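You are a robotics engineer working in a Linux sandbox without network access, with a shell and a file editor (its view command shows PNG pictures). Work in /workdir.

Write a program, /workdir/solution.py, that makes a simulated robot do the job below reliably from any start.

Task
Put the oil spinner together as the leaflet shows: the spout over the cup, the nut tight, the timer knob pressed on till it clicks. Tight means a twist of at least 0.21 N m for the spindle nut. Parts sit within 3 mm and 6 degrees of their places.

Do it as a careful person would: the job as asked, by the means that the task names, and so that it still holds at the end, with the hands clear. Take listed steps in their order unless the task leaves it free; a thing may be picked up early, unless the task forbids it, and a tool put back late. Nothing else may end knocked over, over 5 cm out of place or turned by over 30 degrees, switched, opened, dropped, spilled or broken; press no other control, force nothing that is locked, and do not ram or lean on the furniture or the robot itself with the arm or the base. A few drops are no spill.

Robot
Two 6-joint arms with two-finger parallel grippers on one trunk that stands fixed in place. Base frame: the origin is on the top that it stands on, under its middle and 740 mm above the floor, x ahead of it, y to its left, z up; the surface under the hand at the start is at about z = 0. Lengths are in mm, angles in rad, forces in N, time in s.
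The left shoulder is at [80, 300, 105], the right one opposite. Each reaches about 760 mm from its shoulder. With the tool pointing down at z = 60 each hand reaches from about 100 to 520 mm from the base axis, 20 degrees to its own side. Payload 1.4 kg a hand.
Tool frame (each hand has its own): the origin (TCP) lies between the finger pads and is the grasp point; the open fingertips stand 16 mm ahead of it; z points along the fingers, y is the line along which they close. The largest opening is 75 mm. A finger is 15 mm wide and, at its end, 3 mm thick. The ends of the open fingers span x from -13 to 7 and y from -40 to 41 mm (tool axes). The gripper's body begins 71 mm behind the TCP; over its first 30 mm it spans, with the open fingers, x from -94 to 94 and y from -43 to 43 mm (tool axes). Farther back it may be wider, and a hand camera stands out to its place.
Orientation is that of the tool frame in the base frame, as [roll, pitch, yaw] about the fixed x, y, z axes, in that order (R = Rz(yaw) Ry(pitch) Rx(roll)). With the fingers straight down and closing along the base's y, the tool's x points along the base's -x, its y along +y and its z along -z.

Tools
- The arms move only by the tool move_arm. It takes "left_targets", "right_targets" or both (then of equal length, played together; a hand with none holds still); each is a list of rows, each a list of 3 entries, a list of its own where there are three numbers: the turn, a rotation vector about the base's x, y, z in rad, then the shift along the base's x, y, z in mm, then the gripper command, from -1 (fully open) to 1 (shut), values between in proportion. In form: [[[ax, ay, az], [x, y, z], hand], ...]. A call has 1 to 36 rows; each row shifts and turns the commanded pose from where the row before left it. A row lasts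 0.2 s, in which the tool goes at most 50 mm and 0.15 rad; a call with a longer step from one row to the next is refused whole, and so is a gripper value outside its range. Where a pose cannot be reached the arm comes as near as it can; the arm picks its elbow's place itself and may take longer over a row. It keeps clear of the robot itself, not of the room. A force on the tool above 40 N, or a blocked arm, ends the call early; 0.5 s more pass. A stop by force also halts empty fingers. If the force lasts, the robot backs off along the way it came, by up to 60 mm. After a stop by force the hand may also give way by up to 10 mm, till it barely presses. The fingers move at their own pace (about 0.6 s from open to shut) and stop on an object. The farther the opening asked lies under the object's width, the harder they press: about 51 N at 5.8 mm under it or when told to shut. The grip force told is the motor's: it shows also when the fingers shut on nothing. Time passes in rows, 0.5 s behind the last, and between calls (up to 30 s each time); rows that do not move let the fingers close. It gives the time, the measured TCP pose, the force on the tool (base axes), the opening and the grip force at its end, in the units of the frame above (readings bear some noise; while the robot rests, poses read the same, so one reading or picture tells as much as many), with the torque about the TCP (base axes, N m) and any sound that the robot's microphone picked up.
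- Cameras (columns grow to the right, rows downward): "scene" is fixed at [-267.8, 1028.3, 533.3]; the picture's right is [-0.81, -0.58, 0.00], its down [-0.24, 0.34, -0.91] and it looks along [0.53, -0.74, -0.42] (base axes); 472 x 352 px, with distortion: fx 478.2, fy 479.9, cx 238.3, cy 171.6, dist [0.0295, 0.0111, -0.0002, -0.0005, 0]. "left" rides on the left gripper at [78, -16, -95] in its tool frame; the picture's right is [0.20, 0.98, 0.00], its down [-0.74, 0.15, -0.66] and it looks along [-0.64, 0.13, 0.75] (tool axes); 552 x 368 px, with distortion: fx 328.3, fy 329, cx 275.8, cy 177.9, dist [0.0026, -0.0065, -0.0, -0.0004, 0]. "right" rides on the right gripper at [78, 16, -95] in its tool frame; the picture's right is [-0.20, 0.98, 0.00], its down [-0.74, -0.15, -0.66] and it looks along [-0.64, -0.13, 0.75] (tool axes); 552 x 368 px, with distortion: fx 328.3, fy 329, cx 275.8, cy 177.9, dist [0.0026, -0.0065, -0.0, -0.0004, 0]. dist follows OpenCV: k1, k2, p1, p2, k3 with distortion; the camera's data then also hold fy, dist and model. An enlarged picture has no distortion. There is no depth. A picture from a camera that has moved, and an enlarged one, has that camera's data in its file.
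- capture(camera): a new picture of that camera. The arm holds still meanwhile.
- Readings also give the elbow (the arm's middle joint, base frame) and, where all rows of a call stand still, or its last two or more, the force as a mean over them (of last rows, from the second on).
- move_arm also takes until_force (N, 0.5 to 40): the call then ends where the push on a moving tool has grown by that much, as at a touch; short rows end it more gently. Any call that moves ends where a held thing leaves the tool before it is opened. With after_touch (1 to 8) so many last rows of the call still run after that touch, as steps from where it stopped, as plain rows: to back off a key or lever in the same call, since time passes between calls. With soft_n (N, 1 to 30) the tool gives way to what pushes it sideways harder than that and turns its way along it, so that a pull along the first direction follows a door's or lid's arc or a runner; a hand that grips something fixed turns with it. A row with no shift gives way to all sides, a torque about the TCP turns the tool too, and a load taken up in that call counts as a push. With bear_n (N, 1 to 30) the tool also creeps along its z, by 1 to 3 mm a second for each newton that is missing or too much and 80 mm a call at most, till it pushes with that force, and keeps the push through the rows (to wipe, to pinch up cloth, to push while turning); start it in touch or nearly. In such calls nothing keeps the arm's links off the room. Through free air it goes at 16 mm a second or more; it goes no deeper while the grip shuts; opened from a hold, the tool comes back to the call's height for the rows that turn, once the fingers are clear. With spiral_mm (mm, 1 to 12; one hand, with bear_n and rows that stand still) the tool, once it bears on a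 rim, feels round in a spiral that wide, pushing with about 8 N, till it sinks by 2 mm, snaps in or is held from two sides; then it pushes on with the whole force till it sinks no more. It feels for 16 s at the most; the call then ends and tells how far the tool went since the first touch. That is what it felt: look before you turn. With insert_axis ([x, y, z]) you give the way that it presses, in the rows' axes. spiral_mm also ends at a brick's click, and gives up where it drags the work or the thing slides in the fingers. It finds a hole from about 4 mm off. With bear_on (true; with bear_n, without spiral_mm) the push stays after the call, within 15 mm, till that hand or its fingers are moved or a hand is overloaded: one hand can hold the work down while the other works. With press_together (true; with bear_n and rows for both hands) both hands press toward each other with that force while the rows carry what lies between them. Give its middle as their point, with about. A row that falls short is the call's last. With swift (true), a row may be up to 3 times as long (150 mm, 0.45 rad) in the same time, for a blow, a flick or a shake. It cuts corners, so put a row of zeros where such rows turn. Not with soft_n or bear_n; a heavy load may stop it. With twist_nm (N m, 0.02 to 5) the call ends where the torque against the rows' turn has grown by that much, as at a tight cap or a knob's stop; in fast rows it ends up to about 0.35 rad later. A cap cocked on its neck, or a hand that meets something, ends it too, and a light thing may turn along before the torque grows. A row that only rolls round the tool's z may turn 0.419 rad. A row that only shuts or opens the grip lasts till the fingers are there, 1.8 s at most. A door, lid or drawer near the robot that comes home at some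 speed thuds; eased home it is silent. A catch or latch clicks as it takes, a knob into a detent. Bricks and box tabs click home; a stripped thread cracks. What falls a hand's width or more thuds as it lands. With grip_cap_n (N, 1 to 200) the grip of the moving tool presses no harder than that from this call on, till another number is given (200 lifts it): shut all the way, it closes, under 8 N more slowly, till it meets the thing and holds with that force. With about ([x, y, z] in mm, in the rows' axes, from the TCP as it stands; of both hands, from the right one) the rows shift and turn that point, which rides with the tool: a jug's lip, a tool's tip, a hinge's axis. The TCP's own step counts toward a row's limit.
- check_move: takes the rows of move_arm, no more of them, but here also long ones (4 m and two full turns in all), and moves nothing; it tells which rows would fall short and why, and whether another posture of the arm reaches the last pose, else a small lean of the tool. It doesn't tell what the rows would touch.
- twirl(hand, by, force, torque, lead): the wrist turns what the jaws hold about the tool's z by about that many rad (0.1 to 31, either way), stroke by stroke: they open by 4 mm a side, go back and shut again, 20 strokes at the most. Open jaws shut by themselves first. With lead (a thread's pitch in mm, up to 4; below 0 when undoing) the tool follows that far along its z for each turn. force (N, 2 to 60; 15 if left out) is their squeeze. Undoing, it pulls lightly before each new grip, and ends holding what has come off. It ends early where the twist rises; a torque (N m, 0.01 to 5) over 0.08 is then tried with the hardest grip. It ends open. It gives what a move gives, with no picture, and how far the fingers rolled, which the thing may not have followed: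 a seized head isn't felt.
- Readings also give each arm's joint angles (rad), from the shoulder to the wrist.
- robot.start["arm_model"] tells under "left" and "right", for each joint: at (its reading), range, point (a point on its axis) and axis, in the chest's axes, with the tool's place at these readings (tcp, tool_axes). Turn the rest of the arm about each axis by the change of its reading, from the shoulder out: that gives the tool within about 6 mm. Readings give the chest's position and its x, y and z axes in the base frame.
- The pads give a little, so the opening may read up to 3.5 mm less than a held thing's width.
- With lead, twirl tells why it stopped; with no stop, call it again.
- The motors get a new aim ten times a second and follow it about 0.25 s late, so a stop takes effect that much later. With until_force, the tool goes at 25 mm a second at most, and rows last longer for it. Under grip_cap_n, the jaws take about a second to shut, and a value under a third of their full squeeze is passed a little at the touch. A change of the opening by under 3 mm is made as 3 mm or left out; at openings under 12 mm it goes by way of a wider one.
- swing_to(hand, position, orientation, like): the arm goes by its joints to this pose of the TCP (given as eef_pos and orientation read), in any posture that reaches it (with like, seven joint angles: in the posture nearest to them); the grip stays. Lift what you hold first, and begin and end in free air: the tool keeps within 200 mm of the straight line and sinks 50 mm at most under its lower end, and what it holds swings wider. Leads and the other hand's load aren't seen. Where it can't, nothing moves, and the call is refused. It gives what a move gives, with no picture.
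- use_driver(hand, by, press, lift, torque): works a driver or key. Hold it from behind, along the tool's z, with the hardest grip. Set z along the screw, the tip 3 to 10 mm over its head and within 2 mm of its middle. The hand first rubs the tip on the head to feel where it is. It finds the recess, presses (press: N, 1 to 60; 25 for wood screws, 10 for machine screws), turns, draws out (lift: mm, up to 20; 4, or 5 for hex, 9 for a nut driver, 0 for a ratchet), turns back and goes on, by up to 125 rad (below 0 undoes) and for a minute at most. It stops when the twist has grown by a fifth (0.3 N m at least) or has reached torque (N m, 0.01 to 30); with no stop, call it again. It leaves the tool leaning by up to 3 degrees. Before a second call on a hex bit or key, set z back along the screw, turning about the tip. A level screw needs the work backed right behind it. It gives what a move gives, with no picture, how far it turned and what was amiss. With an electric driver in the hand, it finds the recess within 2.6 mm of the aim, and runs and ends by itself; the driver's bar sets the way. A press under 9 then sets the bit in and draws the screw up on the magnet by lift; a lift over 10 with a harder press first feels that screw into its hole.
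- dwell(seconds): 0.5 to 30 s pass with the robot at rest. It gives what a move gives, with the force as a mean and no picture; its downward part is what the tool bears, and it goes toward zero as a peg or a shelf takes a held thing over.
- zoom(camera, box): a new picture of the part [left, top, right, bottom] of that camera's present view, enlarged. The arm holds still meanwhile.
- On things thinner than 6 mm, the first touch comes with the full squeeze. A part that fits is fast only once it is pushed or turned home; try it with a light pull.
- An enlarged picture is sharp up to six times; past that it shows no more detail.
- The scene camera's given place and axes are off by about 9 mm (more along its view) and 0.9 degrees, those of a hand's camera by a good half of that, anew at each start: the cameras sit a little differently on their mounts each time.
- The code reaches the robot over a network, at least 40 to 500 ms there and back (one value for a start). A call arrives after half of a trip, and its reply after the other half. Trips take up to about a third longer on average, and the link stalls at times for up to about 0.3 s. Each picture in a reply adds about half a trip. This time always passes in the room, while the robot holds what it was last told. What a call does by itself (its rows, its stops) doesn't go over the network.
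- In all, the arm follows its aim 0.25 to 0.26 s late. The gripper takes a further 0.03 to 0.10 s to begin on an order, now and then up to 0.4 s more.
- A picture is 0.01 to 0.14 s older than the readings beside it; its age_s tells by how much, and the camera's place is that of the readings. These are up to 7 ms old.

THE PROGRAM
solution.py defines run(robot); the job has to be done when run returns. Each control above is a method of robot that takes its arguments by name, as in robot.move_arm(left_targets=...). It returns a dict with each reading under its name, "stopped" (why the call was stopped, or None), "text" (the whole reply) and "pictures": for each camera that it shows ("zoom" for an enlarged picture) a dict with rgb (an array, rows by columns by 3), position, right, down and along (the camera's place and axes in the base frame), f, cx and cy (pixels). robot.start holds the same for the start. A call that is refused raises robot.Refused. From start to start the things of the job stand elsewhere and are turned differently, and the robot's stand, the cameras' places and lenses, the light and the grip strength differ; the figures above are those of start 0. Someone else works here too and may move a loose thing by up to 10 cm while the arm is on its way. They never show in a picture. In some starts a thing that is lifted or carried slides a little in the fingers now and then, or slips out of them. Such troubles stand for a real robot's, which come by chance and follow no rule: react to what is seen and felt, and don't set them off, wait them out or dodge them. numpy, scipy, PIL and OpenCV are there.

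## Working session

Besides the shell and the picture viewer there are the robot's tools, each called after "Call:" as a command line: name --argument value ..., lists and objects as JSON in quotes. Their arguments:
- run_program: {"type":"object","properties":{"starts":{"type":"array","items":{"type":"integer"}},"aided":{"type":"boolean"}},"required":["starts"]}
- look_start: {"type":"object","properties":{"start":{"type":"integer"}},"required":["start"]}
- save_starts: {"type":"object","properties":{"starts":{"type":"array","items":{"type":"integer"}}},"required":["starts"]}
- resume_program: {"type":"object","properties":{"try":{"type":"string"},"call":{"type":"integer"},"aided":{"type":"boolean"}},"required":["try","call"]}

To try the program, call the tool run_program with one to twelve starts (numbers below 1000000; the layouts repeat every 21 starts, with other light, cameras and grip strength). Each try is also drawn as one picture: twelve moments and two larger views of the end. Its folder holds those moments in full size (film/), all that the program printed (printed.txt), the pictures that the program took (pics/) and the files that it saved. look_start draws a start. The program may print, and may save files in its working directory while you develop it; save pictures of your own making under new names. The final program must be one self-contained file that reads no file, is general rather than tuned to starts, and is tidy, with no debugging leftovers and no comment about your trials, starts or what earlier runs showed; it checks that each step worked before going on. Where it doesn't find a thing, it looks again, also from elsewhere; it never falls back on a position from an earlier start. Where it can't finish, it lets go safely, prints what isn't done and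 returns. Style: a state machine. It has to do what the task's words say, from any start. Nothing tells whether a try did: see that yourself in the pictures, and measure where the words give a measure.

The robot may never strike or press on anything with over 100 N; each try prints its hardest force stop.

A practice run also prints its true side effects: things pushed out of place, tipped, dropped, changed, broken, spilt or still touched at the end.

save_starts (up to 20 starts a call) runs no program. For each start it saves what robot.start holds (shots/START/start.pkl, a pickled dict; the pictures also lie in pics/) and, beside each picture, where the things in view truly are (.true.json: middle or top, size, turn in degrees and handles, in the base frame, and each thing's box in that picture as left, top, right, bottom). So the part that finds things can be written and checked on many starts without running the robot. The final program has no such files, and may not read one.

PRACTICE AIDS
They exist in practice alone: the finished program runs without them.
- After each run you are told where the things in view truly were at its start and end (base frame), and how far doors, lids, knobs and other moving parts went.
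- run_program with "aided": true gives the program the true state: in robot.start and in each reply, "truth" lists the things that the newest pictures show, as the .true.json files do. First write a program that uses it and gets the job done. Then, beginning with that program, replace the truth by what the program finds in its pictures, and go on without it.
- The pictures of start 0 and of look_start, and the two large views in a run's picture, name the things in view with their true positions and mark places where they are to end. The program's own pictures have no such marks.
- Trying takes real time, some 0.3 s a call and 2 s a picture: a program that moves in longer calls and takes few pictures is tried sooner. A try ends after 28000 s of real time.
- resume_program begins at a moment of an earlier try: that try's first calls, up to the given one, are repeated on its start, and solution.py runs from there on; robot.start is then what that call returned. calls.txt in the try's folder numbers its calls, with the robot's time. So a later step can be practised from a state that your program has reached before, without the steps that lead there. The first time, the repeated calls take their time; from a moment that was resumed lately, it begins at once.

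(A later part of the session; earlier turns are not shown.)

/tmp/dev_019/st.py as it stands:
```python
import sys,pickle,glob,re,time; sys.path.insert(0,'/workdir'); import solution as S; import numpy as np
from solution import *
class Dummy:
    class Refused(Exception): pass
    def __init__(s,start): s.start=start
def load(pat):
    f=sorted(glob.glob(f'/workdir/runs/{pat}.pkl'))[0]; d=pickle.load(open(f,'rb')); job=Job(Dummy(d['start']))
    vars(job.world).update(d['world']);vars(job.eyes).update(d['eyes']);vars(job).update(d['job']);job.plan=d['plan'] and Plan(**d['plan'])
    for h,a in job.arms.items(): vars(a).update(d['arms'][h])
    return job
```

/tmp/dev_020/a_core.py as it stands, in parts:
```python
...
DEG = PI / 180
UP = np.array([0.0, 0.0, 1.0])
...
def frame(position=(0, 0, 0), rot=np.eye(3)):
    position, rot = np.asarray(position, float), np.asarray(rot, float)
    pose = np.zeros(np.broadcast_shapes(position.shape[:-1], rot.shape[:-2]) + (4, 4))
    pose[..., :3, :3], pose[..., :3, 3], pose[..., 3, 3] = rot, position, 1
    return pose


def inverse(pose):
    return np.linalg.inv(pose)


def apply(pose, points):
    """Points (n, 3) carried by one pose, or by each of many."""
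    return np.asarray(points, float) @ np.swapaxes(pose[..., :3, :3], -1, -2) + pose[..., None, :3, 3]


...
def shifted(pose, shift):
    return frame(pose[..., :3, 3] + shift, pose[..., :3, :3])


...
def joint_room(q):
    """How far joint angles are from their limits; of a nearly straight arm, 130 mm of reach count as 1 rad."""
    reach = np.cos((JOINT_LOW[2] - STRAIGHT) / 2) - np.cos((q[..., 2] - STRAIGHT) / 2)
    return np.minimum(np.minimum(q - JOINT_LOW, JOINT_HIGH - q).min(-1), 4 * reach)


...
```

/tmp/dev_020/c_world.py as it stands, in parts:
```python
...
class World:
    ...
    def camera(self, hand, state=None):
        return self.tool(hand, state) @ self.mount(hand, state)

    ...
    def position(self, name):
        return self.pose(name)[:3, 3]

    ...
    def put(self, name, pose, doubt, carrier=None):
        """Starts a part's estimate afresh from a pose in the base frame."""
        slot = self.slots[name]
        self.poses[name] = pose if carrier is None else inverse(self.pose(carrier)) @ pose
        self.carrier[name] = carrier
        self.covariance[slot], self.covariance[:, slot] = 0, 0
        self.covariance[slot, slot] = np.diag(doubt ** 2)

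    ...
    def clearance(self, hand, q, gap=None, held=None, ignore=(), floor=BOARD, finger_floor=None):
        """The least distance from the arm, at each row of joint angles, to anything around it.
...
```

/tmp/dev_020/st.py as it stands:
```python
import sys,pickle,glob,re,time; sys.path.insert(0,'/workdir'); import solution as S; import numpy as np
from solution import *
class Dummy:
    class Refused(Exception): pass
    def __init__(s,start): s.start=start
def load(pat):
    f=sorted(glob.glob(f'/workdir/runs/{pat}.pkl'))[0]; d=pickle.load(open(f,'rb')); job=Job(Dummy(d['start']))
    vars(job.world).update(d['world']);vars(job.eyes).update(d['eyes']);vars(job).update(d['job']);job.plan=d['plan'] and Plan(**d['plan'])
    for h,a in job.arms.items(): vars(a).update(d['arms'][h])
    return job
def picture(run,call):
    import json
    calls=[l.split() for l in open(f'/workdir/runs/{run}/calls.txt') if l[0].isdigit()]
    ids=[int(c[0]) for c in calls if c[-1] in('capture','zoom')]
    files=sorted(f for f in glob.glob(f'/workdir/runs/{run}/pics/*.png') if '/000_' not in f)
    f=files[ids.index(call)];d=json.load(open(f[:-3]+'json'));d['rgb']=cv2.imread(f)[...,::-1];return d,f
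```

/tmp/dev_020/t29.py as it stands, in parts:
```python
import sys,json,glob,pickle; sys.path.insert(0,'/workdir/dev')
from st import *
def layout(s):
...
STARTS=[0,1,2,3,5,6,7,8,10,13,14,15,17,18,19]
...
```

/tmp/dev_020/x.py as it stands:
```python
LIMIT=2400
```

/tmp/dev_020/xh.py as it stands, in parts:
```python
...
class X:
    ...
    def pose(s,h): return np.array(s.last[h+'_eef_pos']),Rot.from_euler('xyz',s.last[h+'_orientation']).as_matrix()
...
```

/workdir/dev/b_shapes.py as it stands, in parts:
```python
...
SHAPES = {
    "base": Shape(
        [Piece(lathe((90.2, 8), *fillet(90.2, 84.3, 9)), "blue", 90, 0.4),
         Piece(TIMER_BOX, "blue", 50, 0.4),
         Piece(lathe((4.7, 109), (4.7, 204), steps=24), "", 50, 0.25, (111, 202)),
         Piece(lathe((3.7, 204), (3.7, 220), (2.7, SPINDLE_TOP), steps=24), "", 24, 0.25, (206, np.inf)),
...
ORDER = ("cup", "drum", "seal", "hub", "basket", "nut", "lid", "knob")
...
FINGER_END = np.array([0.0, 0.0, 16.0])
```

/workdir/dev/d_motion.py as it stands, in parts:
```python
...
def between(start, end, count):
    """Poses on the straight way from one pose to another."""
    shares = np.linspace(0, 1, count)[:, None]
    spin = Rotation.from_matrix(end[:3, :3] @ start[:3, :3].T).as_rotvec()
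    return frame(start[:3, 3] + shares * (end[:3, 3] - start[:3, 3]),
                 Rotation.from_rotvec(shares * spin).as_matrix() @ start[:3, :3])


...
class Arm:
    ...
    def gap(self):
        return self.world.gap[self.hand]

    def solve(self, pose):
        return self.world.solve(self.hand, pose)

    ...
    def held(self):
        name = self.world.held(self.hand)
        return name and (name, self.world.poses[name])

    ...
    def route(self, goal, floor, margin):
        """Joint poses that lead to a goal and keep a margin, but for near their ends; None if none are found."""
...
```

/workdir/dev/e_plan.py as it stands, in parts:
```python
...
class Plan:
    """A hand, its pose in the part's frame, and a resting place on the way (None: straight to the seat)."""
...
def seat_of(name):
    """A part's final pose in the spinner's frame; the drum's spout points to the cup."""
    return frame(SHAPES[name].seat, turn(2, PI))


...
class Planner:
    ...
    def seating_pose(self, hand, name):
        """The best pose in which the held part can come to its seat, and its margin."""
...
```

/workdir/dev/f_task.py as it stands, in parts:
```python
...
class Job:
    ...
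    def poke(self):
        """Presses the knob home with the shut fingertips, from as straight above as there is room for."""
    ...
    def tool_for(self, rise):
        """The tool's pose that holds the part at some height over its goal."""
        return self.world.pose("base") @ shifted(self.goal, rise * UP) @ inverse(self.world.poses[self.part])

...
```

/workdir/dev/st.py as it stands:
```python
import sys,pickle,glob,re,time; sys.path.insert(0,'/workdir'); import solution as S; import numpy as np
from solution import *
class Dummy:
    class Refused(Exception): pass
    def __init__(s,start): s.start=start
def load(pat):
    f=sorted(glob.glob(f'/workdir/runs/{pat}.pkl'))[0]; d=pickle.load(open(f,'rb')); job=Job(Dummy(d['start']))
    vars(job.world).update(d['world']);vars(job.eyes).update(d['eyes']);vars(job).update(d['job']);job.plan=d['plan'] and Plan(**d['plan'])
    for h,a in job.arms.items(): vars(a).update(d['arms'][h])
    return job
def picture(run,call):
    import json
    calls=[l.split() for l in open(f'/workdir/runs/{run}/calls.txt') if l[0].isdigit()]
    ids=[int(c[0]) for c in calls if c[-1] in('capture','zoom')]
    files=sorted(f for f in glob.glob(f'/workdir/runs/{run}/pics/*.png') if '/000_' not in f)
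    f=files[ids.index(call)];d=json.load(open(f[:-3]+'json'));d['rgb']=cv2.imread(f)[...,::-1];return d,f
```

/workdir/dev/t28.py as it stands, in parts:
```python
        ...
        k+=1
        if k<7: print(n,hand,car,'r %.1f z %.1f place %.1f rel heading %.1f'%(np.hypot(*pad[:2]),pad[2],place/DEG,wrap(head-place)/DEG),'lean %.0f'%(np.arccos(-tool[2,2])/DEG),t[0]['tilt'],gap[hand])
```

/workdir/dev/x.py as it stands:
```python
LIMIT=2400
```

```bash
cd /workdir; cat dev/d_motion.py; cat dev/z_dev.py
```

```text
# ---------------------------------------------------------------- moving

STIFFNESS = np.array([80.0, 80.0, 80.0, 10.0, 10.0, 10.0])
FRICTION = np.array([4.5, 4.5, 4.5, 9.0, 8.5, 11.0]) / 1000
FRICTION_PER_TORQUE = np.array([0.0, 1.9, 1.85, 6.0, 15.0, 0.0]) / 1000
JOINT_SCATTER = 0.003
NUDGE = 1e-4
NUDGES = NUDGE * np.vstack([np.zeros(6), np.eye(6)])
JOINT_CHOICES = np.arange(1, 64)[:, None] >> np.arange(6) & 1


class Trouble(Exception):
    """A step did not go as planned."""


def joint_reading(hand, reply):
    """The joint angles; the reading of the pose tells them more finely than their own."""
    raw, side = reply[hand + "_joint angles"], SIDE[hand]
    coarse = np.array([-side * raw[0], raw[1], raw[3], raw[4], side * (raw[5] - PI / 2), side * raw[6]])
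    fine = solve(hand, tool_reading(hand, reply))
    return fine if abs(fine - coarse).max() < 0.01 else coarse


def tool_reading(hand, reply):
    return frame(reply[hand + "_eef_pos"], Rotation.from_euler("xyz", reply[hand + "_orientation"]).as_matrix())


def between(start, end, count):
    """Poses on the straight way from one pose to another."""
    shares = np.linspace(0, 1, count)[:, None]
    spin = Rotation.from_matrix(end[:3, :3] @ start[:3, :3].T).as_rotvec()
    return frame(start[:3, 3] + shares * (end[:3, 3] - start[:3, 3]),
                 Rotation.from_rotvec(shares * spin).as_matrix() @ start[:3, :3])


def offset(poses, goal):
    """How far poses are from a goal: the shift of the origin and the turn, in the outer frame's axes."""
    spin = Rotation.from_matrix(poses[..., :3, :3] @ goal[:3, :3].T).as_rotvec()
    return np.concatenate([poses[..., :3, 3] - goal[:3, 3], spin], -1)


def steps_of(poses):
    return (Rotation.from_matrix(poses[1:, :3, :3] @ np.swapaxes(poses[:-1, :3, :3], 1, 2)).as_rotvec(),
            np.diff(poses[:, :3, 3], axis=0))


def lead_per_newton(world, hand, q, point):
    """How far commands must lead joint angles for a point of the tool to press straight down."""
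    heights = apply(world.forward(hand, q[..., None, :] + NUDGES), [point])[..., 0, 2]
    return (heights[..., :1] - heights[..., 1:]) / NUDGE / 1000 / STIFFNESS


class Arm:
    """One arm. Its joints are soft and sticky, so each command leads the wanted angle by the friction."""

    def __init__(self, hand, robot, world, rng):
        self.hand, self.robot, self.world, self.rng = hand, robot, world, rng
        self.command = world.joints[hand].copy()
        self.bias, self.extra_friction, self.command_doubt = np.zeros((3, 6))
        self.sounds, self.adrift = "", False
        self.grip, self.touching, self.leaning = -1.0, False, 0
        self.reply = robot.start
        self.home = home(hand)

    @property
    def joints(self):
        return self.world.joints[self.hand]

    @property
    def tool(self):
        return self.world.tool(self.hand)

    @property
    def gap(self):
        return self.world.gap[self.hand]

    def solve(self, pose):
        return self.world.solve(self.hand, pose)

    def yielding(self, q):
        """How far a command must lead the joints to bear the load, and how much more it takes to move them."""
        bare, loaded = (gravity_torques(self.hand, q, load) for load in ((0, np.zeros(3)), self.world.load(self.hand)))
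        return self.bias + (bare - loaded) / STIFFNESS, FRICTION + FRICTION_PER_TORQUE * abs(loaded) + self.extra_friction

    def slopes(self, measure):
        """Some measure of the tool's pose, and how it changes with each joint."""
        values = measure(self.world.forward(self.hand, self.joints + NUDGES))
        return values[0], (values[1:] - values[0]).T / NUDGE

    def note(self, reply):
        self.reply = reply
        self.sounds += " ".join(re.findall(r"heard: (.*)", reply["text"]))
        for hand in HANDS:
            self.world.read(hand, joint_reading(hand, reply), reply[hand + "_finger_gap"])

    def send(self, commands, **options):
        """Plays joint commands."""
        commands = np.vstack([self.command, np.clip(commands, JOINT_LOW + 0.003, JOINT_HIGH - 0.003)])
        rows, aims = [], []
        for index, (spin, shift) in enumerate(zip(*steps_of(forward(self.hand, commands)))):
            parts = int(max(np.linalg.norm(spin) / 0.148, np.linalg.norm(shift) / 49)) + 1
            rows += [[(spin / parts).tolist(), (shift / parts).tolist(), self.grip]] * parts
            aims += list(np.linspace(commands[index], commands[index + 1], parts + 1)[1:])
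        before = self.joints
        for first in range(0, len(rows), 36):
            self.note(self.robot.move_arm(**{self.hand + "_targets": rows[first:first + 36]}, **options))
            text = self.reply["text"]
            self.command = aims[first:first + 36][-1]
            short = re.search(r"out of reach.*?row (\d+)", text)
            if self.reply["stopped"] or short:
                self.command = aims[first + int(short[1]) - 1] if short else self.joints + self.yielding(self.joints)[0]
                self.command_doubt[:], self.adrift = 0.04 ** 2, True
                raise Trouble(f"the {self.hand} arm stopped: {self.reply['stopped'] or 'out of reach'}")
            leant = re.search(self.hand + r" [\w ]*leant on something, up to (\d+)", text)
            if leant and int(leant[1]) > self.leaning + 2:
                self.leaning = int(leant[1])
                raise Trouble(f"the {self.hand} arm met something")
            self.leaning *= bool(leant)
        if not self.touching:
            self.learn(commands, self.joints - before)

    def learn(self, commands, moved):
        """Learns from the lag that a free move has left. After a stop, the robot's own aim is what is in doubt."""
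        way = np.zeros(6)
        for step in np.diff(commands, axis=0):
            way = np.where(abs(step) > 0.001, np.sign(step), way)
        sag, friction = self.yielding(self.joints)
        lag = self.command - self.joints - sag
        slid = moved * way > JOINT_SCATTER
        news = np.where(slid, lag - friction * way, lag - np.clip(lag, -friction, friction))
        blame = self.command_doubt / (self.command_doubt + 0.006 ** 2)
        self.command = self.command - blame * news
        self.command_doubt *= 1 - blame * slid
        self.bias += 0.3 * (1 - blame) * news
        self.extra_friction += 0.06 * (1 - blame) * slid * way * news.clip(-0.01, 0.01)
        self.extra_friction = self.extra_friction.clip(-0.6 * FRICTION, 3 * FRICTION)

    def commands_for(self, path, pace):
        """Commands that take the joints along a path at up to pace mm a row, eased at both ends."""
        spins, shifts = steps_of(forward(self.hand, path))
        cost = np.max([np.linalg.norm(spins, axis=1) * 310, np.linalg.norm(shifts, axis=1),
                       abs(np.diff(path, axis=0)).max(1) * 250], axis=0) / pace + 1e-6
        marks = np.concatenate([[0], np.cumsum(cost)])
        count = int(np.ceil(marks[-1])) + 2
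        index = np.arange(count)
        speed = np.minimum(np.minimum(index + 1, count - index), 3.0)
        times = np.concatenate([[0], np.cumsum(speed)]) / speed.sum() * marks[-1]
        wanted = np.column_stack([np.interp(times, marks, path[:, k]) for k in range(6)])
        still = np.ptp(path, axis=0) < JOINT_SCATTER
        wanted[:, still] = path[0, still]
        sag, friction = self.yielding(wanted)
        leads = [np.clip((self.command - wanted[0] - sag[0]) / friction[0], -1, 1) * ~still]
        for step in np.diff(wanted, axis=0):
            leads.append(np.clip(leads[-1] + step / 0.001, -1, 1))
        commands = wanted + sag + friction * leads
        return np.vstack([commands[1:], commands[-1]])

    def follow(self, path, pace=40.0, **options):
        self.send(self.commands_for(np.vstack([self.joints, path]), pace), **options)

    def twist(self, path, pace, torque):
        """Follows a path that turns what the fingers hold; tells whether a rise of the twist ended it."""
        try:
            self.follow(path, pace, twist_nm=torque)
        except Trouble:
            if "left the tool" in (self.reply["stopped"] or "left the tool"):
                raise
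            return True
        return False

    def line(self, pose, pace=15.0):
        path = self.solve(between(self.tool, pose, 12))[1:]
        if joint_room(path[2:]).min() < 0:
            raise Trouble(f"the {self.hand} arm cannot reach there")
        self.follow(path, pace)

    def settle(self, goal, tolerance, held=np.eye(4), tries=8):
        """Brings a frame that rides with the tool to a goal, within a tolerance (a twist) if it can.

        Every joint that moves comes to rest a little off, so the last corrections use as few as will do.
        """
        if np.linalg.norm(offset(self.tool @ held, goal) / np.maximum(spread(9, 5), tolerance)) > 1:
            self.line(goal @ inverse(held))
        for attempt in range(tries):
            miss, slopes = self.slopes(lambda tools: offset(tools @ held, goal) / tolerance)
            LOG("  settle", miss * tolerance * DG)
            if miss @ miss < 1 + attempt / 8:
                return
            slopes = slopes * JOINT_CHOICES[:, None]
            back = np.swapaxes(slopes, 1, 2)
            steps = -np.linalg.solve(back @ slopes + 40 * np.eye(6), back @ miss[:, None])
            left = ((miss + (slopes @ steps)[..., 0]) ** 2).sum(1) + JOINT_SCATTER ** 2 * (slopes ** 2).sum((1, 2))
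            step = steps[np.argmin(left + 100 * (joint_room(self.joints + steps[..., 0]) < 0.004)), :, 0]
            sag, friction = self.yielding(self.joints)
            self.send([self.joints + step + sag + friction * np.sign(step.round(4))] * 2)

    def push(self, joints, point, force):
        """Presses a point of the tool straight down with some force, from joint angles at which it just touches."""
        lead = force * lead_per_newton(self.world, self.hand, joints, point)
        sag, friction = self.yielding(joints)
        command = joints + sag + lead + np.clip(lead, -friction, friction)
        self.send([(self.command + command) / 2, command, command])

    def open(self, gap=FULL_GAP):
        grip = float(np.clip(1 - 2 * gap / FULL_GAP, -1, 1))
        if grip != self.grip:
            self.grip = grip
            self.send([self.command])

    def close(self, force):
        self.grip = 1.0
        for _ in range(3):
            gap = self.gap
            self.send([self.command] * 2, grip_cap_n=float(force))
            if self.reply[self.hand + "_gripper_force"] > 0.6 * min(force, 40) or abs(self.gap - gap) < 0.3:
                return

    def held(self):
        name = self.world.held(self.hand)
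        return name and (name, self.world.poses[name])

    def waypoints(self, goal, floor, margin):
        """Free joint angles that may lie on a way to a goal, the shorter detours first."""
        start, held, count = self.joints, self.held(), 1500
        swing = self.rng.uniform(min(start[0], goal[0]) - 0.4, max(start[0], goal[0]) + 0.4, count)
        reach, heading = self.rng.uniform(150, 540, count), swing + self.rng.normal(0, 0.6, count)
        places = root(self.hand) + np.column_stack([reach * np.cos(swing), reach * np.sin(swing),
                                                    self.rng.uniform(20, 340, count)])
        if held:
            rot = inverse(held[1])[:3, :3]
            rot = turn(2, heading - np.arctan2(-rot[0, 1], rot[1, 1])) @ turn(1, -self.rng.normal(0, 0.1, count)) @ rot
        else:
            rot = attitude(heading, self.rng.uniform(0, 1.3, count))
        mixes = start + self.rng.random((count, 1)) * (goal - start) + self.rng.normal(0, 0.3, (count, 6))
        vias = np.vstack([self.solve(frame(places, rot)), mixes])
        vias = vias[joint_room(vias) > 0.08]
        vias = vias[np.argsort(np.linalg.norm(vias - start, axis=1) + np.linalg.norm(vias - goal, axis=1))]
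        vias = np.vstack([vias[:500], vias[500::5]])
        return vias[self.world.clearance(self.hand, vias, held=held, floor=floor) > margin + 4]

    def route(self, goal, floor, margin):
        """Joint poses that lead to a goal and keep a margin, but for near their ends; None if none are found."""
        start, held, world = self.joints, self.held(), self.world
        ends = np.array([start, goal])
        tight = world.clearance(self.hand, ends, held=held) - 2.5
        lowest = world.clearance(self.hand, ends, held=held, floor=1000.0) + 1000 - 2.5

        def advance(begin, end):
            """How far the straight way between two joint poses is free."""
            path = np.linspace(begin, end, int(abs(end - begin).max() / 0.045) + 3)[1:]
            gain = 40 * abs(path[:, None] - ends).max(-1)
            wanted = np.minimum(margin, (tight + gain).min(1))
            floors = np.minimum(floor, (lowest + gain).min(1) - wanted)
            free = world.clearance(self.hand, path, held=held, floor=floors[:, None]) >= wanted
            if held:
                tilts = tilt_of(world.forward(self.hand, np.vstack([start, path])) @ held[1])
                free &= tilts[1:] < max(SHAPES[held[0]].most_tilt * DEG, tilts[0] + 5 * DEG)
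            return np.vstack([begin, path])[np.argmin(np.append(free, False))]

        def joined(begin, end):
            return np.allclose(advance(begin, end), end)

        def grow(tree, aim):
            branch = min(tree, key=lambda way: np.linalg.norm(way[-1] - aim))
            tree.append(branch + [advance(branch[-1], aim)])
            return tree[-1]

        if joined(start, goal):
            return [start, goal]
        vias = self.waypoints(goal, floor, margin)
        for via in np.vstack([vias[:20], vias[20::max(len(vias) // 25, 1)]]):
            if joined(start, via) and joined(via, goal):
                return [start, via, goal]
        trees = [[start]], [[goal]]
        for index, via in enumerate(self.rng.permutation(vias)[:120]):
            first = grow(trees[index % 2], via)
            second = grow(trees[1 - index % 2], first[-1])
            if np.allclose(first[-1], second[-1]):
                way = second + first[-2::-1] if index % 2 else first + second[-2::-1]
                for here in range(len(way)):
                    skips = (there for there in range(len(way) - 1, here + 1, -1) if joined(way[here], way[there]))
                    del way[here + 1:next(skips, here + 1)]
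                return way
        return None

    def travel(self, goal):
        """Goes to joint angles through free air; tells whether it found a way."""
        route = self.route(goal, self.world.unexplored, 18) or self.route(goal, self.world.unexplored, 8)
        if not route:
            return False
        for corner in route[1:]:
            self.follow(np.linspace(self.joints, corner, 12)[1:], 28.0 if self.world.held(self.hand) else 42.0)
        if self.adrift and not self.held() and self.world.clearance(self.hand, self.joints[None])[0] > 35:
            self.anchor()
        return True

    def anchor(self):
        """Sets the robot's aim outright; since a stop it has been known only roughly."""
        pose, self.adrift = forward(self.hand, self.joints), False
        self.command, self.bias, self.command_doubt = self.joints.copy(), np.zeros(6), np.zeros(6)
        self.note(self.robot.swing_to(hand=self.hand, position=pose[:3, 3].tolist(),
                                      orientation=Rotation.from_matrix(pose[:3, :3]).as_euler("xyz").tolist(),
                                      like=list(self.reply[self.hand + "_joint angles"])))
        LOG("anchor", (self.joints - self.command) / DEG)

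    def withdraw(self):
        """Backs away from what is near, by the freest of a few short ways."""
        for _ in range(4):
            start, tool = self.joints, self.tool
            if self.world.clearance(self.hand, start[None], held=self.held())[0] > 18:
                return
            shifts = [30 * (up * UP - back * tool[:3, 2]) for up, back in ((1, 0), (0.6, 0.6), (0, 1), (-0.3, 1.2))]
            paths = [self.solve(between(tool, shifted(tool, shift), 7)) for shift in shifts]
            paths += [np.linspace(start, start + step, 7) for step in ([0, -0.09, 0, 0, 0, 0], [0, 0, -0.1, 0, 0, 0])]
            paths = [path for path in paths if joint_room(path[3:]).min() > 0.005]
            if not paths:
                return
            free = [self.world.clearance(self.hand, path[1:], held=self.held()) for path in paths]
            self.follow(paths[int(np.argmax([row.min() + 0.2 * min(row[-1], 20) for row in free]))][1:], 12)

    def go(self, poses):
        """Goes to the first of some poses that leaves room enough, else to the roomiest; tells whether it could."""
        joints = self.solve(np.array(poses))
        free = np.minimum(self.world.clearance(self.hand, joints, held=self.held()), 400 * joint_room(joints))
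        best = free.clip(None, 20).argmax()
        return joint_room(joints[best]) > 0.01 and self.travel(joints[best])

    @property
    def parked(self):
        return abs(self.home - self.joints).max() < 0.1

    def park(self):
        if not self.parked and not self.travel(self.home):
            self.withdraw()
            if not self.travel(self.home):
                raise Trouble(f"the {self.hand} arm finds no way back")

    def clear_away(self):
        self.open(min(self.gap + 20, FULL_GAP))
        self.withdraw()
        self.park()


# ======== dev wrapper
import pickle,signal,time,sys,traceback,os
np.set_printoptions(precision=1,suppress=True,linewidth=190)
class Spy:
    def __init__(s,robot):
        s.r=robot;s.start=robot.start;s.Refused=robot.Refused;s.log=[('start',{},robot.start)];s.n=0;s.truth={};s.t=0;s.real=0;s.note(robot.start)
    def note(s,r):
        s.t=r.get('time',s.t)
        for t in r.get('truth',[]): s.truth[t['name'].split()[-1]]=t
    def __getattr__(s,n):
        def f(**k):
            t=time.time();r=getattr(s.r,n)(**k);s.real+=time.time()-t;s.n+=1;s.note(r);s.log.append((n,k,{a:b for a,b in r.items() if a!='pictures'}))
            extra=[l for l in r['text'].split('\n')[0:] if not l.startswith(('left_','right_','time','chest','head pan','hardest','stops so far','left joints','right joints','truth')) and n not in('capture','zoom')]
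            if r.get('stopped') or extra or k.get('bear_n'): print(f'  #{s.n} {n} STOP',r.get('stopped'),extra)
            return r
        return f
DG=np.array([1,1,1,57.3,57.3,57.3])
def LOG(*a): print(*a)
def FORCE(arm): return f"F{np.array(arm.reply[arm.hand+'_contact_force'])} T{np.array(arm.reply[arm.hand+'_ft_torque'])*100}"
def TRUTH(n):
    t=SPY.truth.get(n);return t and (t['centre'],t['yaw'],t['tilt'])
def save_job(job,state):
    plain=lambda o,skip:{k:v for k,v in vars(o).items() if k not in skip}
    d=dict(n=SPY.n,state=state,start=SPY.start,truth=SPY.truth,world=plain(job.world,()),arms={h:plain(a,('robot','world','rng')) for h,a in job.arms.items()},eyes=plain(job.eyes,('robot','world','arms','rng','blank')),job=plain(job,('robot','rng','world','arms','eyes','planner','plan','onward')),plan=job.plan and vars(job.plan))
    for a in d['arms'].values(): a['reply']={k:v for k,v in a['reply'].items() if k!='pictures'}
    if SPY.n>30 and not vars(job).get('press'): pickle.dump(d,open(f'st{SPY.n:04d}_{state}.pkl','wb'))
def load_job(robot):
    import glob
    t=robot.start['time'];best=None
    for f in [g for r in RESUME for g in sorted(glob.glob(f'/workdir/runs/{r}.pkl'))]:
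        d=pickle.load(open(f,'rb'));a=max(d['arms'].values(),key=lambda a:a['reply']['time'])['reply']
        e=abs(a['time']-t)*.1+sum(abs(np.array(a[h+'_eef_pos'])-robot.start[h+'_eef_pos']).sum() for h in HANDS) if 'left_eef_pos' in robot.start else abs(a['time']-t)
        if best is None or e<best[0]: best=(e,d,f)
    e,d,f=best;print('RESUME',f,e)
    SPY.start=d['start'];SPY.n=d['n'];SPY.truth=d['truth'];SPY.log=[SPY.log[0]]*(d['n']+1);job=Job(SPY)
    vars(job.world).update(d['world']);vars(job.eyes).update(d['eyes']);vars(job).update(d['job']);job.plan=d['plan'] and Plan(**d['plan'])
    for h,a in job.arms.items(): vars(a).update(d['arms'][h])
    job.onward=job.choose;job.prepare=getattr(job,d['state']);return job
RESUME=[];SPY=None;JOB=[None];PICS=[]
def truthpose(t):
    n=t['name'].split()[-1];c=np.array(t['centre'],float);y=t['yaw']*DEG
    if n=='base': return frame([c[0],c[1],0],turn(2,y))@frame([6.5,0,0])
    c[2]-=t['size'][2]/2
    if n=='drum': return frame(c,turn(2,y+PI))@frame([-19,0,0])
    return frame(c)
def terr(w,name):
    if name not in SPY.truth or name not in w.poses: return ''
    T=truthpose(SPY.truth[name]);P=w.pose(name);e=(P[:3,3]+(P[:3,2]-UP)*SHAPES[name].height/2)-T[:3,3]
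    return f'err {e} tilt {tilt_of(P)/DEG:.1f}/{SPY.truth[name]["tilt"]}'+(f' yaw {wrap(yaw_of(P)-yaw_of(T))/DEG:.1f}' if name in('base','drum') else '')
def overlay(pic,fit,col,txt):
    if not hasattr(pic,'im'): pic.im=(pic.rgb**.8*255).astype(np.uint8).copy();pic.k=0;pic.n=SPY.n
    if fit:
        for u,wt in zip(pic.project(apply(fit.pose,fit.lines.points)),fit.weight): cv2.circle(pic.im,tuple(np.int32(u*8)),9,col if wt>.3 else (255,0,0),-1,cv2.LINE_AA,3)
    pic.k+=bool(txt) or pic.k==0;cv2.putText(pic.im,f'#{pic.n}{pic.hand[0]} '+txt,(4,368-16*pic.k+8),0,.5,(255,255,0),1,cv2.LINE_AA)
    cv2.imwrite(f'o{pic.n:03d}{pic.hand[0]}.jpg',pic.im[...,::-1])
_fm=fit_model;LAST=[None]
def fit_model(*a):
    LAST[0]=_fm(*a);return LAST[0]
def _wrap(cls,name,after):
    f=getattr(cls,name)
    def g(self,*a,**k):
        r=f(self,*a,**k);after(self,r,*a,**k);return r
    setattr(cls,name,g)
def fdesc(f): return 'none' if not f else f'q{f.quality:.2f} s{f.surprise:.0f} n{f.lines.count} '+'/'.join(f'{f.share(i)*10:.0f}' if (f.lines.which==i).any() else '-' for i in range(f.lines.which.max()+1))
def _tr(s,r,pic,name,*a,**k):
    if not LAST[0] or LAST[0].lines.count<16: return overlay(pic,None,0,'')
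    if r and s.world.carrier[name] is None and name not in('base',JOB[0].part): return overlay(pic,LAST[0],(255,0,255),'')
    print(f'  #{SPY.n}{pic.hand[0]} {name}',fdesc(LAST[0]),'' if r else 'REJ',terr(s.world,name) if r else '');overlay(pic,LAST[0],(255,0,255) if r else (0,128,255),name+' '+fdesc(LAST[0]))
_wrap(Eyes,'track',_tr)
def _ad(s,r,pic,name,fit): print(f'  #{SPY.n}{pic.hand[0]} NEW {name}',fdesc(fit),s.world.position(name),terr(s.world,name));overlay(pic,fit,(0,255,0),'new '+name+' '+fdesc(fit))
_wrap(Eyes,'adopt',_ad)
_wrap(Eyes,'calibrate_mount',lambda s,r,pic:print('  mount',pic.hand,fdesc(LAST[0]),s.world.state[s.world.slots[pic.hand]][MOUNT]*[1,1,1,57,57,57]) if SPY.n<12 else 0)
def _pic(s,r,*a,**k): PICS.append((SPY.n,r.hand,dict(s.world.joints),dict(s.world.gap)))
_wrap(Eyes,'capture',_pic);_wrap(Eyes,'zoom',_pic)
def _state(name):
    f=getattr(Job,name)
    def g(self):
        p=self.plan;print(f'== {name} {self.part} #{SPY.n} t{SPY.t:.0f}'+(f' {p.hand} lean {np.arctan2(-p.grasp[2,0],-p.grasp[2,2])/DEG:.0f} m{p.margin:.0f} rest {None if p.rest is None else p.rest[:3,3]}' if name=='fetch' else ''));save_job(self,name);return f(self)
    setattr(Job,name,g)
for _n in 'find_spinner survey choose fetch set_down carry enter lower screw press poke check recover finish'.split(): _state(_n)
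_wrap(World,'update',lambda s,r,h,n,f:UPD.__setitem__(0,f));UPD=[0]
_wrap(Eyes,'track_spout',lambda s,r,pic:r and (print(f'  #{SPY.n}{pic.hand[0]} spout',fdesc(UPD[0]),terr(s.world,'drum')),overlay(pic,UPD[0],(0,255,255),'spout')))
class Watchdog(BaseException): pass
def _alarm(*a): raise Watchdog()
def run(robot):
    global SPY
    signal.signal(signal.SIGALRM,_alarm);signal.alarm(LIMIT);t0=time.time();SPY=Spy(robot);job=None
    so=sys.stdout;sys.stdout=open('log.txt','w',buffering=1)
    try:
        job=JOB[0]=load_job(robot) if RESUME else Job(SPY);MAIN(job)
    except BaseException: traceback.print_exc(file=sys.stdout);so.write(traceback.format_exc()[-400:])
    signal.alarm(0)
    msg=f'real {time.time()-t0:.0f}s (robot {SPY.real:.0f}) cpu {time.process_time():.0f} calls {SPY.n} pics {len(PICS)} rss {__import__("resource").getrusage(0).ru_maxrss//1024}';print(msg);so.write(msg+'\n')
    for h in HANDS: print(h,'arm',job.world.state[job.world.slots[h]][:12]/DEG*10)
    sys.stdout=so;print('left to do',job.to_do,{k:v for k,v in job.troubles.items() if v})
    pickle.dump(dict(log=SPY.log,pics=PICS,mounts=job.world.mounts),open('log.pkl','wb'))

def MAIN(job): job.run()
```

```bash
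cd /workdir; ./mk.sh x.py; cat > dev/t44.py <<'E'
import sys; sys.path.insert(0,'/workdir/dev')
from t29 import *
for s in [7,17,0,3]:
    j=layout(s);w=j.world
    for n in ORDER: w.put(n,w.pose('base')@seat_of(n),np.zeros(6),'base')
    t=time.time();top=w.position('knob')+(SHAPES['knob'].height+6)*UP
    hand,axes=j.planner.poke(top)
    tool=frame(top,axes)@frame(-FINGER_END);q=w.solve(hand,tool)
    w.gap[hand]=0
    print(s,hand,'lean',np.arccos(-axes[2,2])/DEG,'room',joint_room(q),'clear',w.clearance(hand,q[None],ignore=['knob']),time.time()-t,flush=True)
    j.plan=Plan(hand,np.eye(4));j.part='knob'
    class R:
        pass
    arm=j.arm
    tips=lambda rise: frame(w.position('knob')+(SHAPES['knob'].height+rise)*UP,axes)@frame(-FINGER_END)
    poses=[tips(14)@frame(-b*UP) for b in (30,15,0)]
    joints=arm.solve(np.array(poses));print('  ',w.clearance(hand,joints),joint_room(joints))
    r=arm.route(joints[0],w.unexplored,18) or arm.route(joints[0],w.unexplored,8);print('  route',r and len(r))
    w.joints[hand]=joints[0];cam=w.camera(hand);print('  cam',apply(inverse(cam),[w.position('knob')]))
E
cat > dev/t45.py <<'E'
import sys; sys.path.insert(0,'/workdir/dev')
from st import *
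for pat in ['020_start15/st0286_carry']:
    j=load(pat);w=j.world;arm=j.arm;name=j.part
    j.goal,m=j.planner.seating_pose(arm.hand,name)
    poses=[shifted(j.tool_for(SHAPES[name].hover+up),0*UP) for up in (70,50,30,15,0)]
    joints=arm.solve(np.array(poses));free=np.minimum(w.clearance(arm.hand,joints,held=arm.held()),400*joint_room(joints));g=joints[free.clip(None,20).argmax()]
    r=arm.route(g,w.unexplored,18) or arm.route(g,w.unexplored,8)
    print(name,len(r))
    for a,b in zip(r,r[1:]): print(w.clearance(arm.hand,np.linspace(a,b,14),held=arm.held()))
E
export OMP_NUM_THREADS=1; timeout 200 python3 dev/t44.py & timeout 200 python3 dev/t45.py; wait
```

```text
basket 3
[28.3 35.3 44.7 48.9 46.3 43.2 39.2 37.1 34.8 32.4 31.2 28.5 34.4 44.9]
[44.9 40.6 39.3 39.1 39.5 40.3 38.2 34.9 35.4 38.8 46.1 40.7 38.4 38.5]
7 left lean 19.999999999999993 room 0.21295474299672845 clear [13.6] 1.9235165119171143
   [ 9.2 12.  12.8] [0.1 0.1 0.2]
  route 4
  cam [[-12.2 -56.7 181.5]]
17 right lean 19.999999999999993 room 0.2765228638019903 clear [13.6] 1.9595873355865479
   [ 9.5 12.  12.2] [0.1 0.2 0.2]
  route None
  cam [[ 10.1 -58.7 179.9]]
0 left lean 50.0 room 0.3393209792195706 clear [13.2] 1.0798311233520508
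   [24.7 18.6  8.9] [0.2 0.2 0.3]
  route 2
  cam [[ 23.6 -56.4 168. ]]
3 left lean 14.999999999999995 room 0.4836784986139766 clear [12.6] 1.914663314819336
   [17.1 15.1 12.6] [0.3 0.4 0.5]
  route 3
  cam [[ -8.5 -54.4 184.3]]
```

```bash
cd /workdir; cat > dev/t44.py <<'E'
import sys; sys.path.insert(0,'/workdir/dev')
from t29 import *
for s in STARTS[int(sys.argv[1])::2]:
    j=layout(s);w=j.world
    for n in ORDER: w.put(n,w.pose('base')@seat_of(n),np.zeros(6),'base')
    t=time.time();top=w.position('knob')+(SHAPES['knob'].height+6)*UP
    hand,axes=j.planner.poke(top)
    tool=frame(top,axes)@frame(-FINGER_END);q=w.solve(hand,tool)
    w.gap[hand]=0
    j.plan=Plan(hand,np.eye(4));j.part='knob'
    arm=j.arm
    out=w.pose('base')[:3,0]
    tips=lambda rise: frame(w.position('knob')+(SHAPES['knob'].height+rise)*UP,axes)@frame(-FINGER_END)
    poses=[shifted(tips(20),o*out) for o in (0,15,30,45)]
    joints=arm.solve(np.array(poses));free=np.minimum(w.clearance(hand,joints),400*joint_room(joints));g=joints[free.clip(None,20).argmax()]
    r=arm.route(g,w.unexplored,18) or arm.route(g,w.unexplored,8)
    path=arm.solve(between(poses[free.clip(None,20).argmax()],tips(14),6))
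    print(s,hand,'lean %.0f'%(np.arccos(-axes[2,2])/DEG),'room',joint_room(q).round(2),free,'route',r and len(r),w.clearance(hand,path),round(time.time()-t),flush=True)
E
export OMP_NUM_THREADS=1; timeout 200 python3 dev/t44.py 0 & timeout 200 python3 dev/t44.py 1; wait
```

```text
0 left lean 50 room 0.34 [13.2 14.9 19.4 29.8] route 2 [29.8 22.6 15.7 11.3 10.1  8.9] 1
1 left lean 20 room 0.26 [16.5 18.8 22.5 31.2] route 3 [22.5 19.  16.5 15.2 14.  12.8] 2
2 left lean 15 room 0.31 [12.6 19.3 23.6  9.9] route 3 [23.6 20.5 17.8 15.1 13.6 12.4] 2
5 right lean 50 room 0.24 [  14.4   14.4    5.4 -168. ] route 2 [14.4 13.2 12.  10.8  9.6  8.4] 1
3 left lean 15 room 0.48 [12.6 19.4 12.5  1.8] route 3 [19.4 17.8 16.3 15.1 13.9 12.6] 3
6 right lean 20 room 0.26 [17.4 19.  24.2 33.6] route 2 [24.2 20.8 17.6 14.8 13.4 12.2] 1
8 left lean 20 room 0.2 [ 16.8  18.8  15.4 -13.3] route 3 [18.8 17.6 16.4 15.2 14.  12.8] 2
13 right lean 20 room 0.39 [16.9 19.1 24.2 34.1] route 2 [24.2 20.8 17.6 15.2 14.  12.8] 1
7 left lean 20 room 0.21 [ 15.7   1.4 -12.5 -25.3] route 3 [15.7 15.5 15.3 15.1 14.  12.8] 6
15 left lean 35 room 0.18 [ 11.8  16.5   7.6 -21.3] route 2 [16.5 14.9 13.7 12.5 11.3 10.1] 1
10 left lean 35 room 0.13 [  16.6   16.6   15.4 -168. ] route 2 [16.6 15.4 14.2 13.  11.8 10.6] 1
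14 right lean 50 room 0.48 [13.1 15.4 19.6 10.9] route 2 [19.6 15.5 13.  11.8 10.3  9.1] 1
18 left lean 15 room 0.46 [18.4 19.4 23.2 17. ] route 3 [23.2 20.4 17.7 15.2 13.6 12.4] 3
17 right lean 20 room 0.28 [ 15.4   0.6 -14.  -28.2] route 4 [15.4 15.2 15.  14.6 13.4 12.2] 7
19 left lean 20 room 0.24 [16.3 18.8 22.6 25.9] route 3 [22.6 19.1 16.5 15.2 14.  12.8] 2
```

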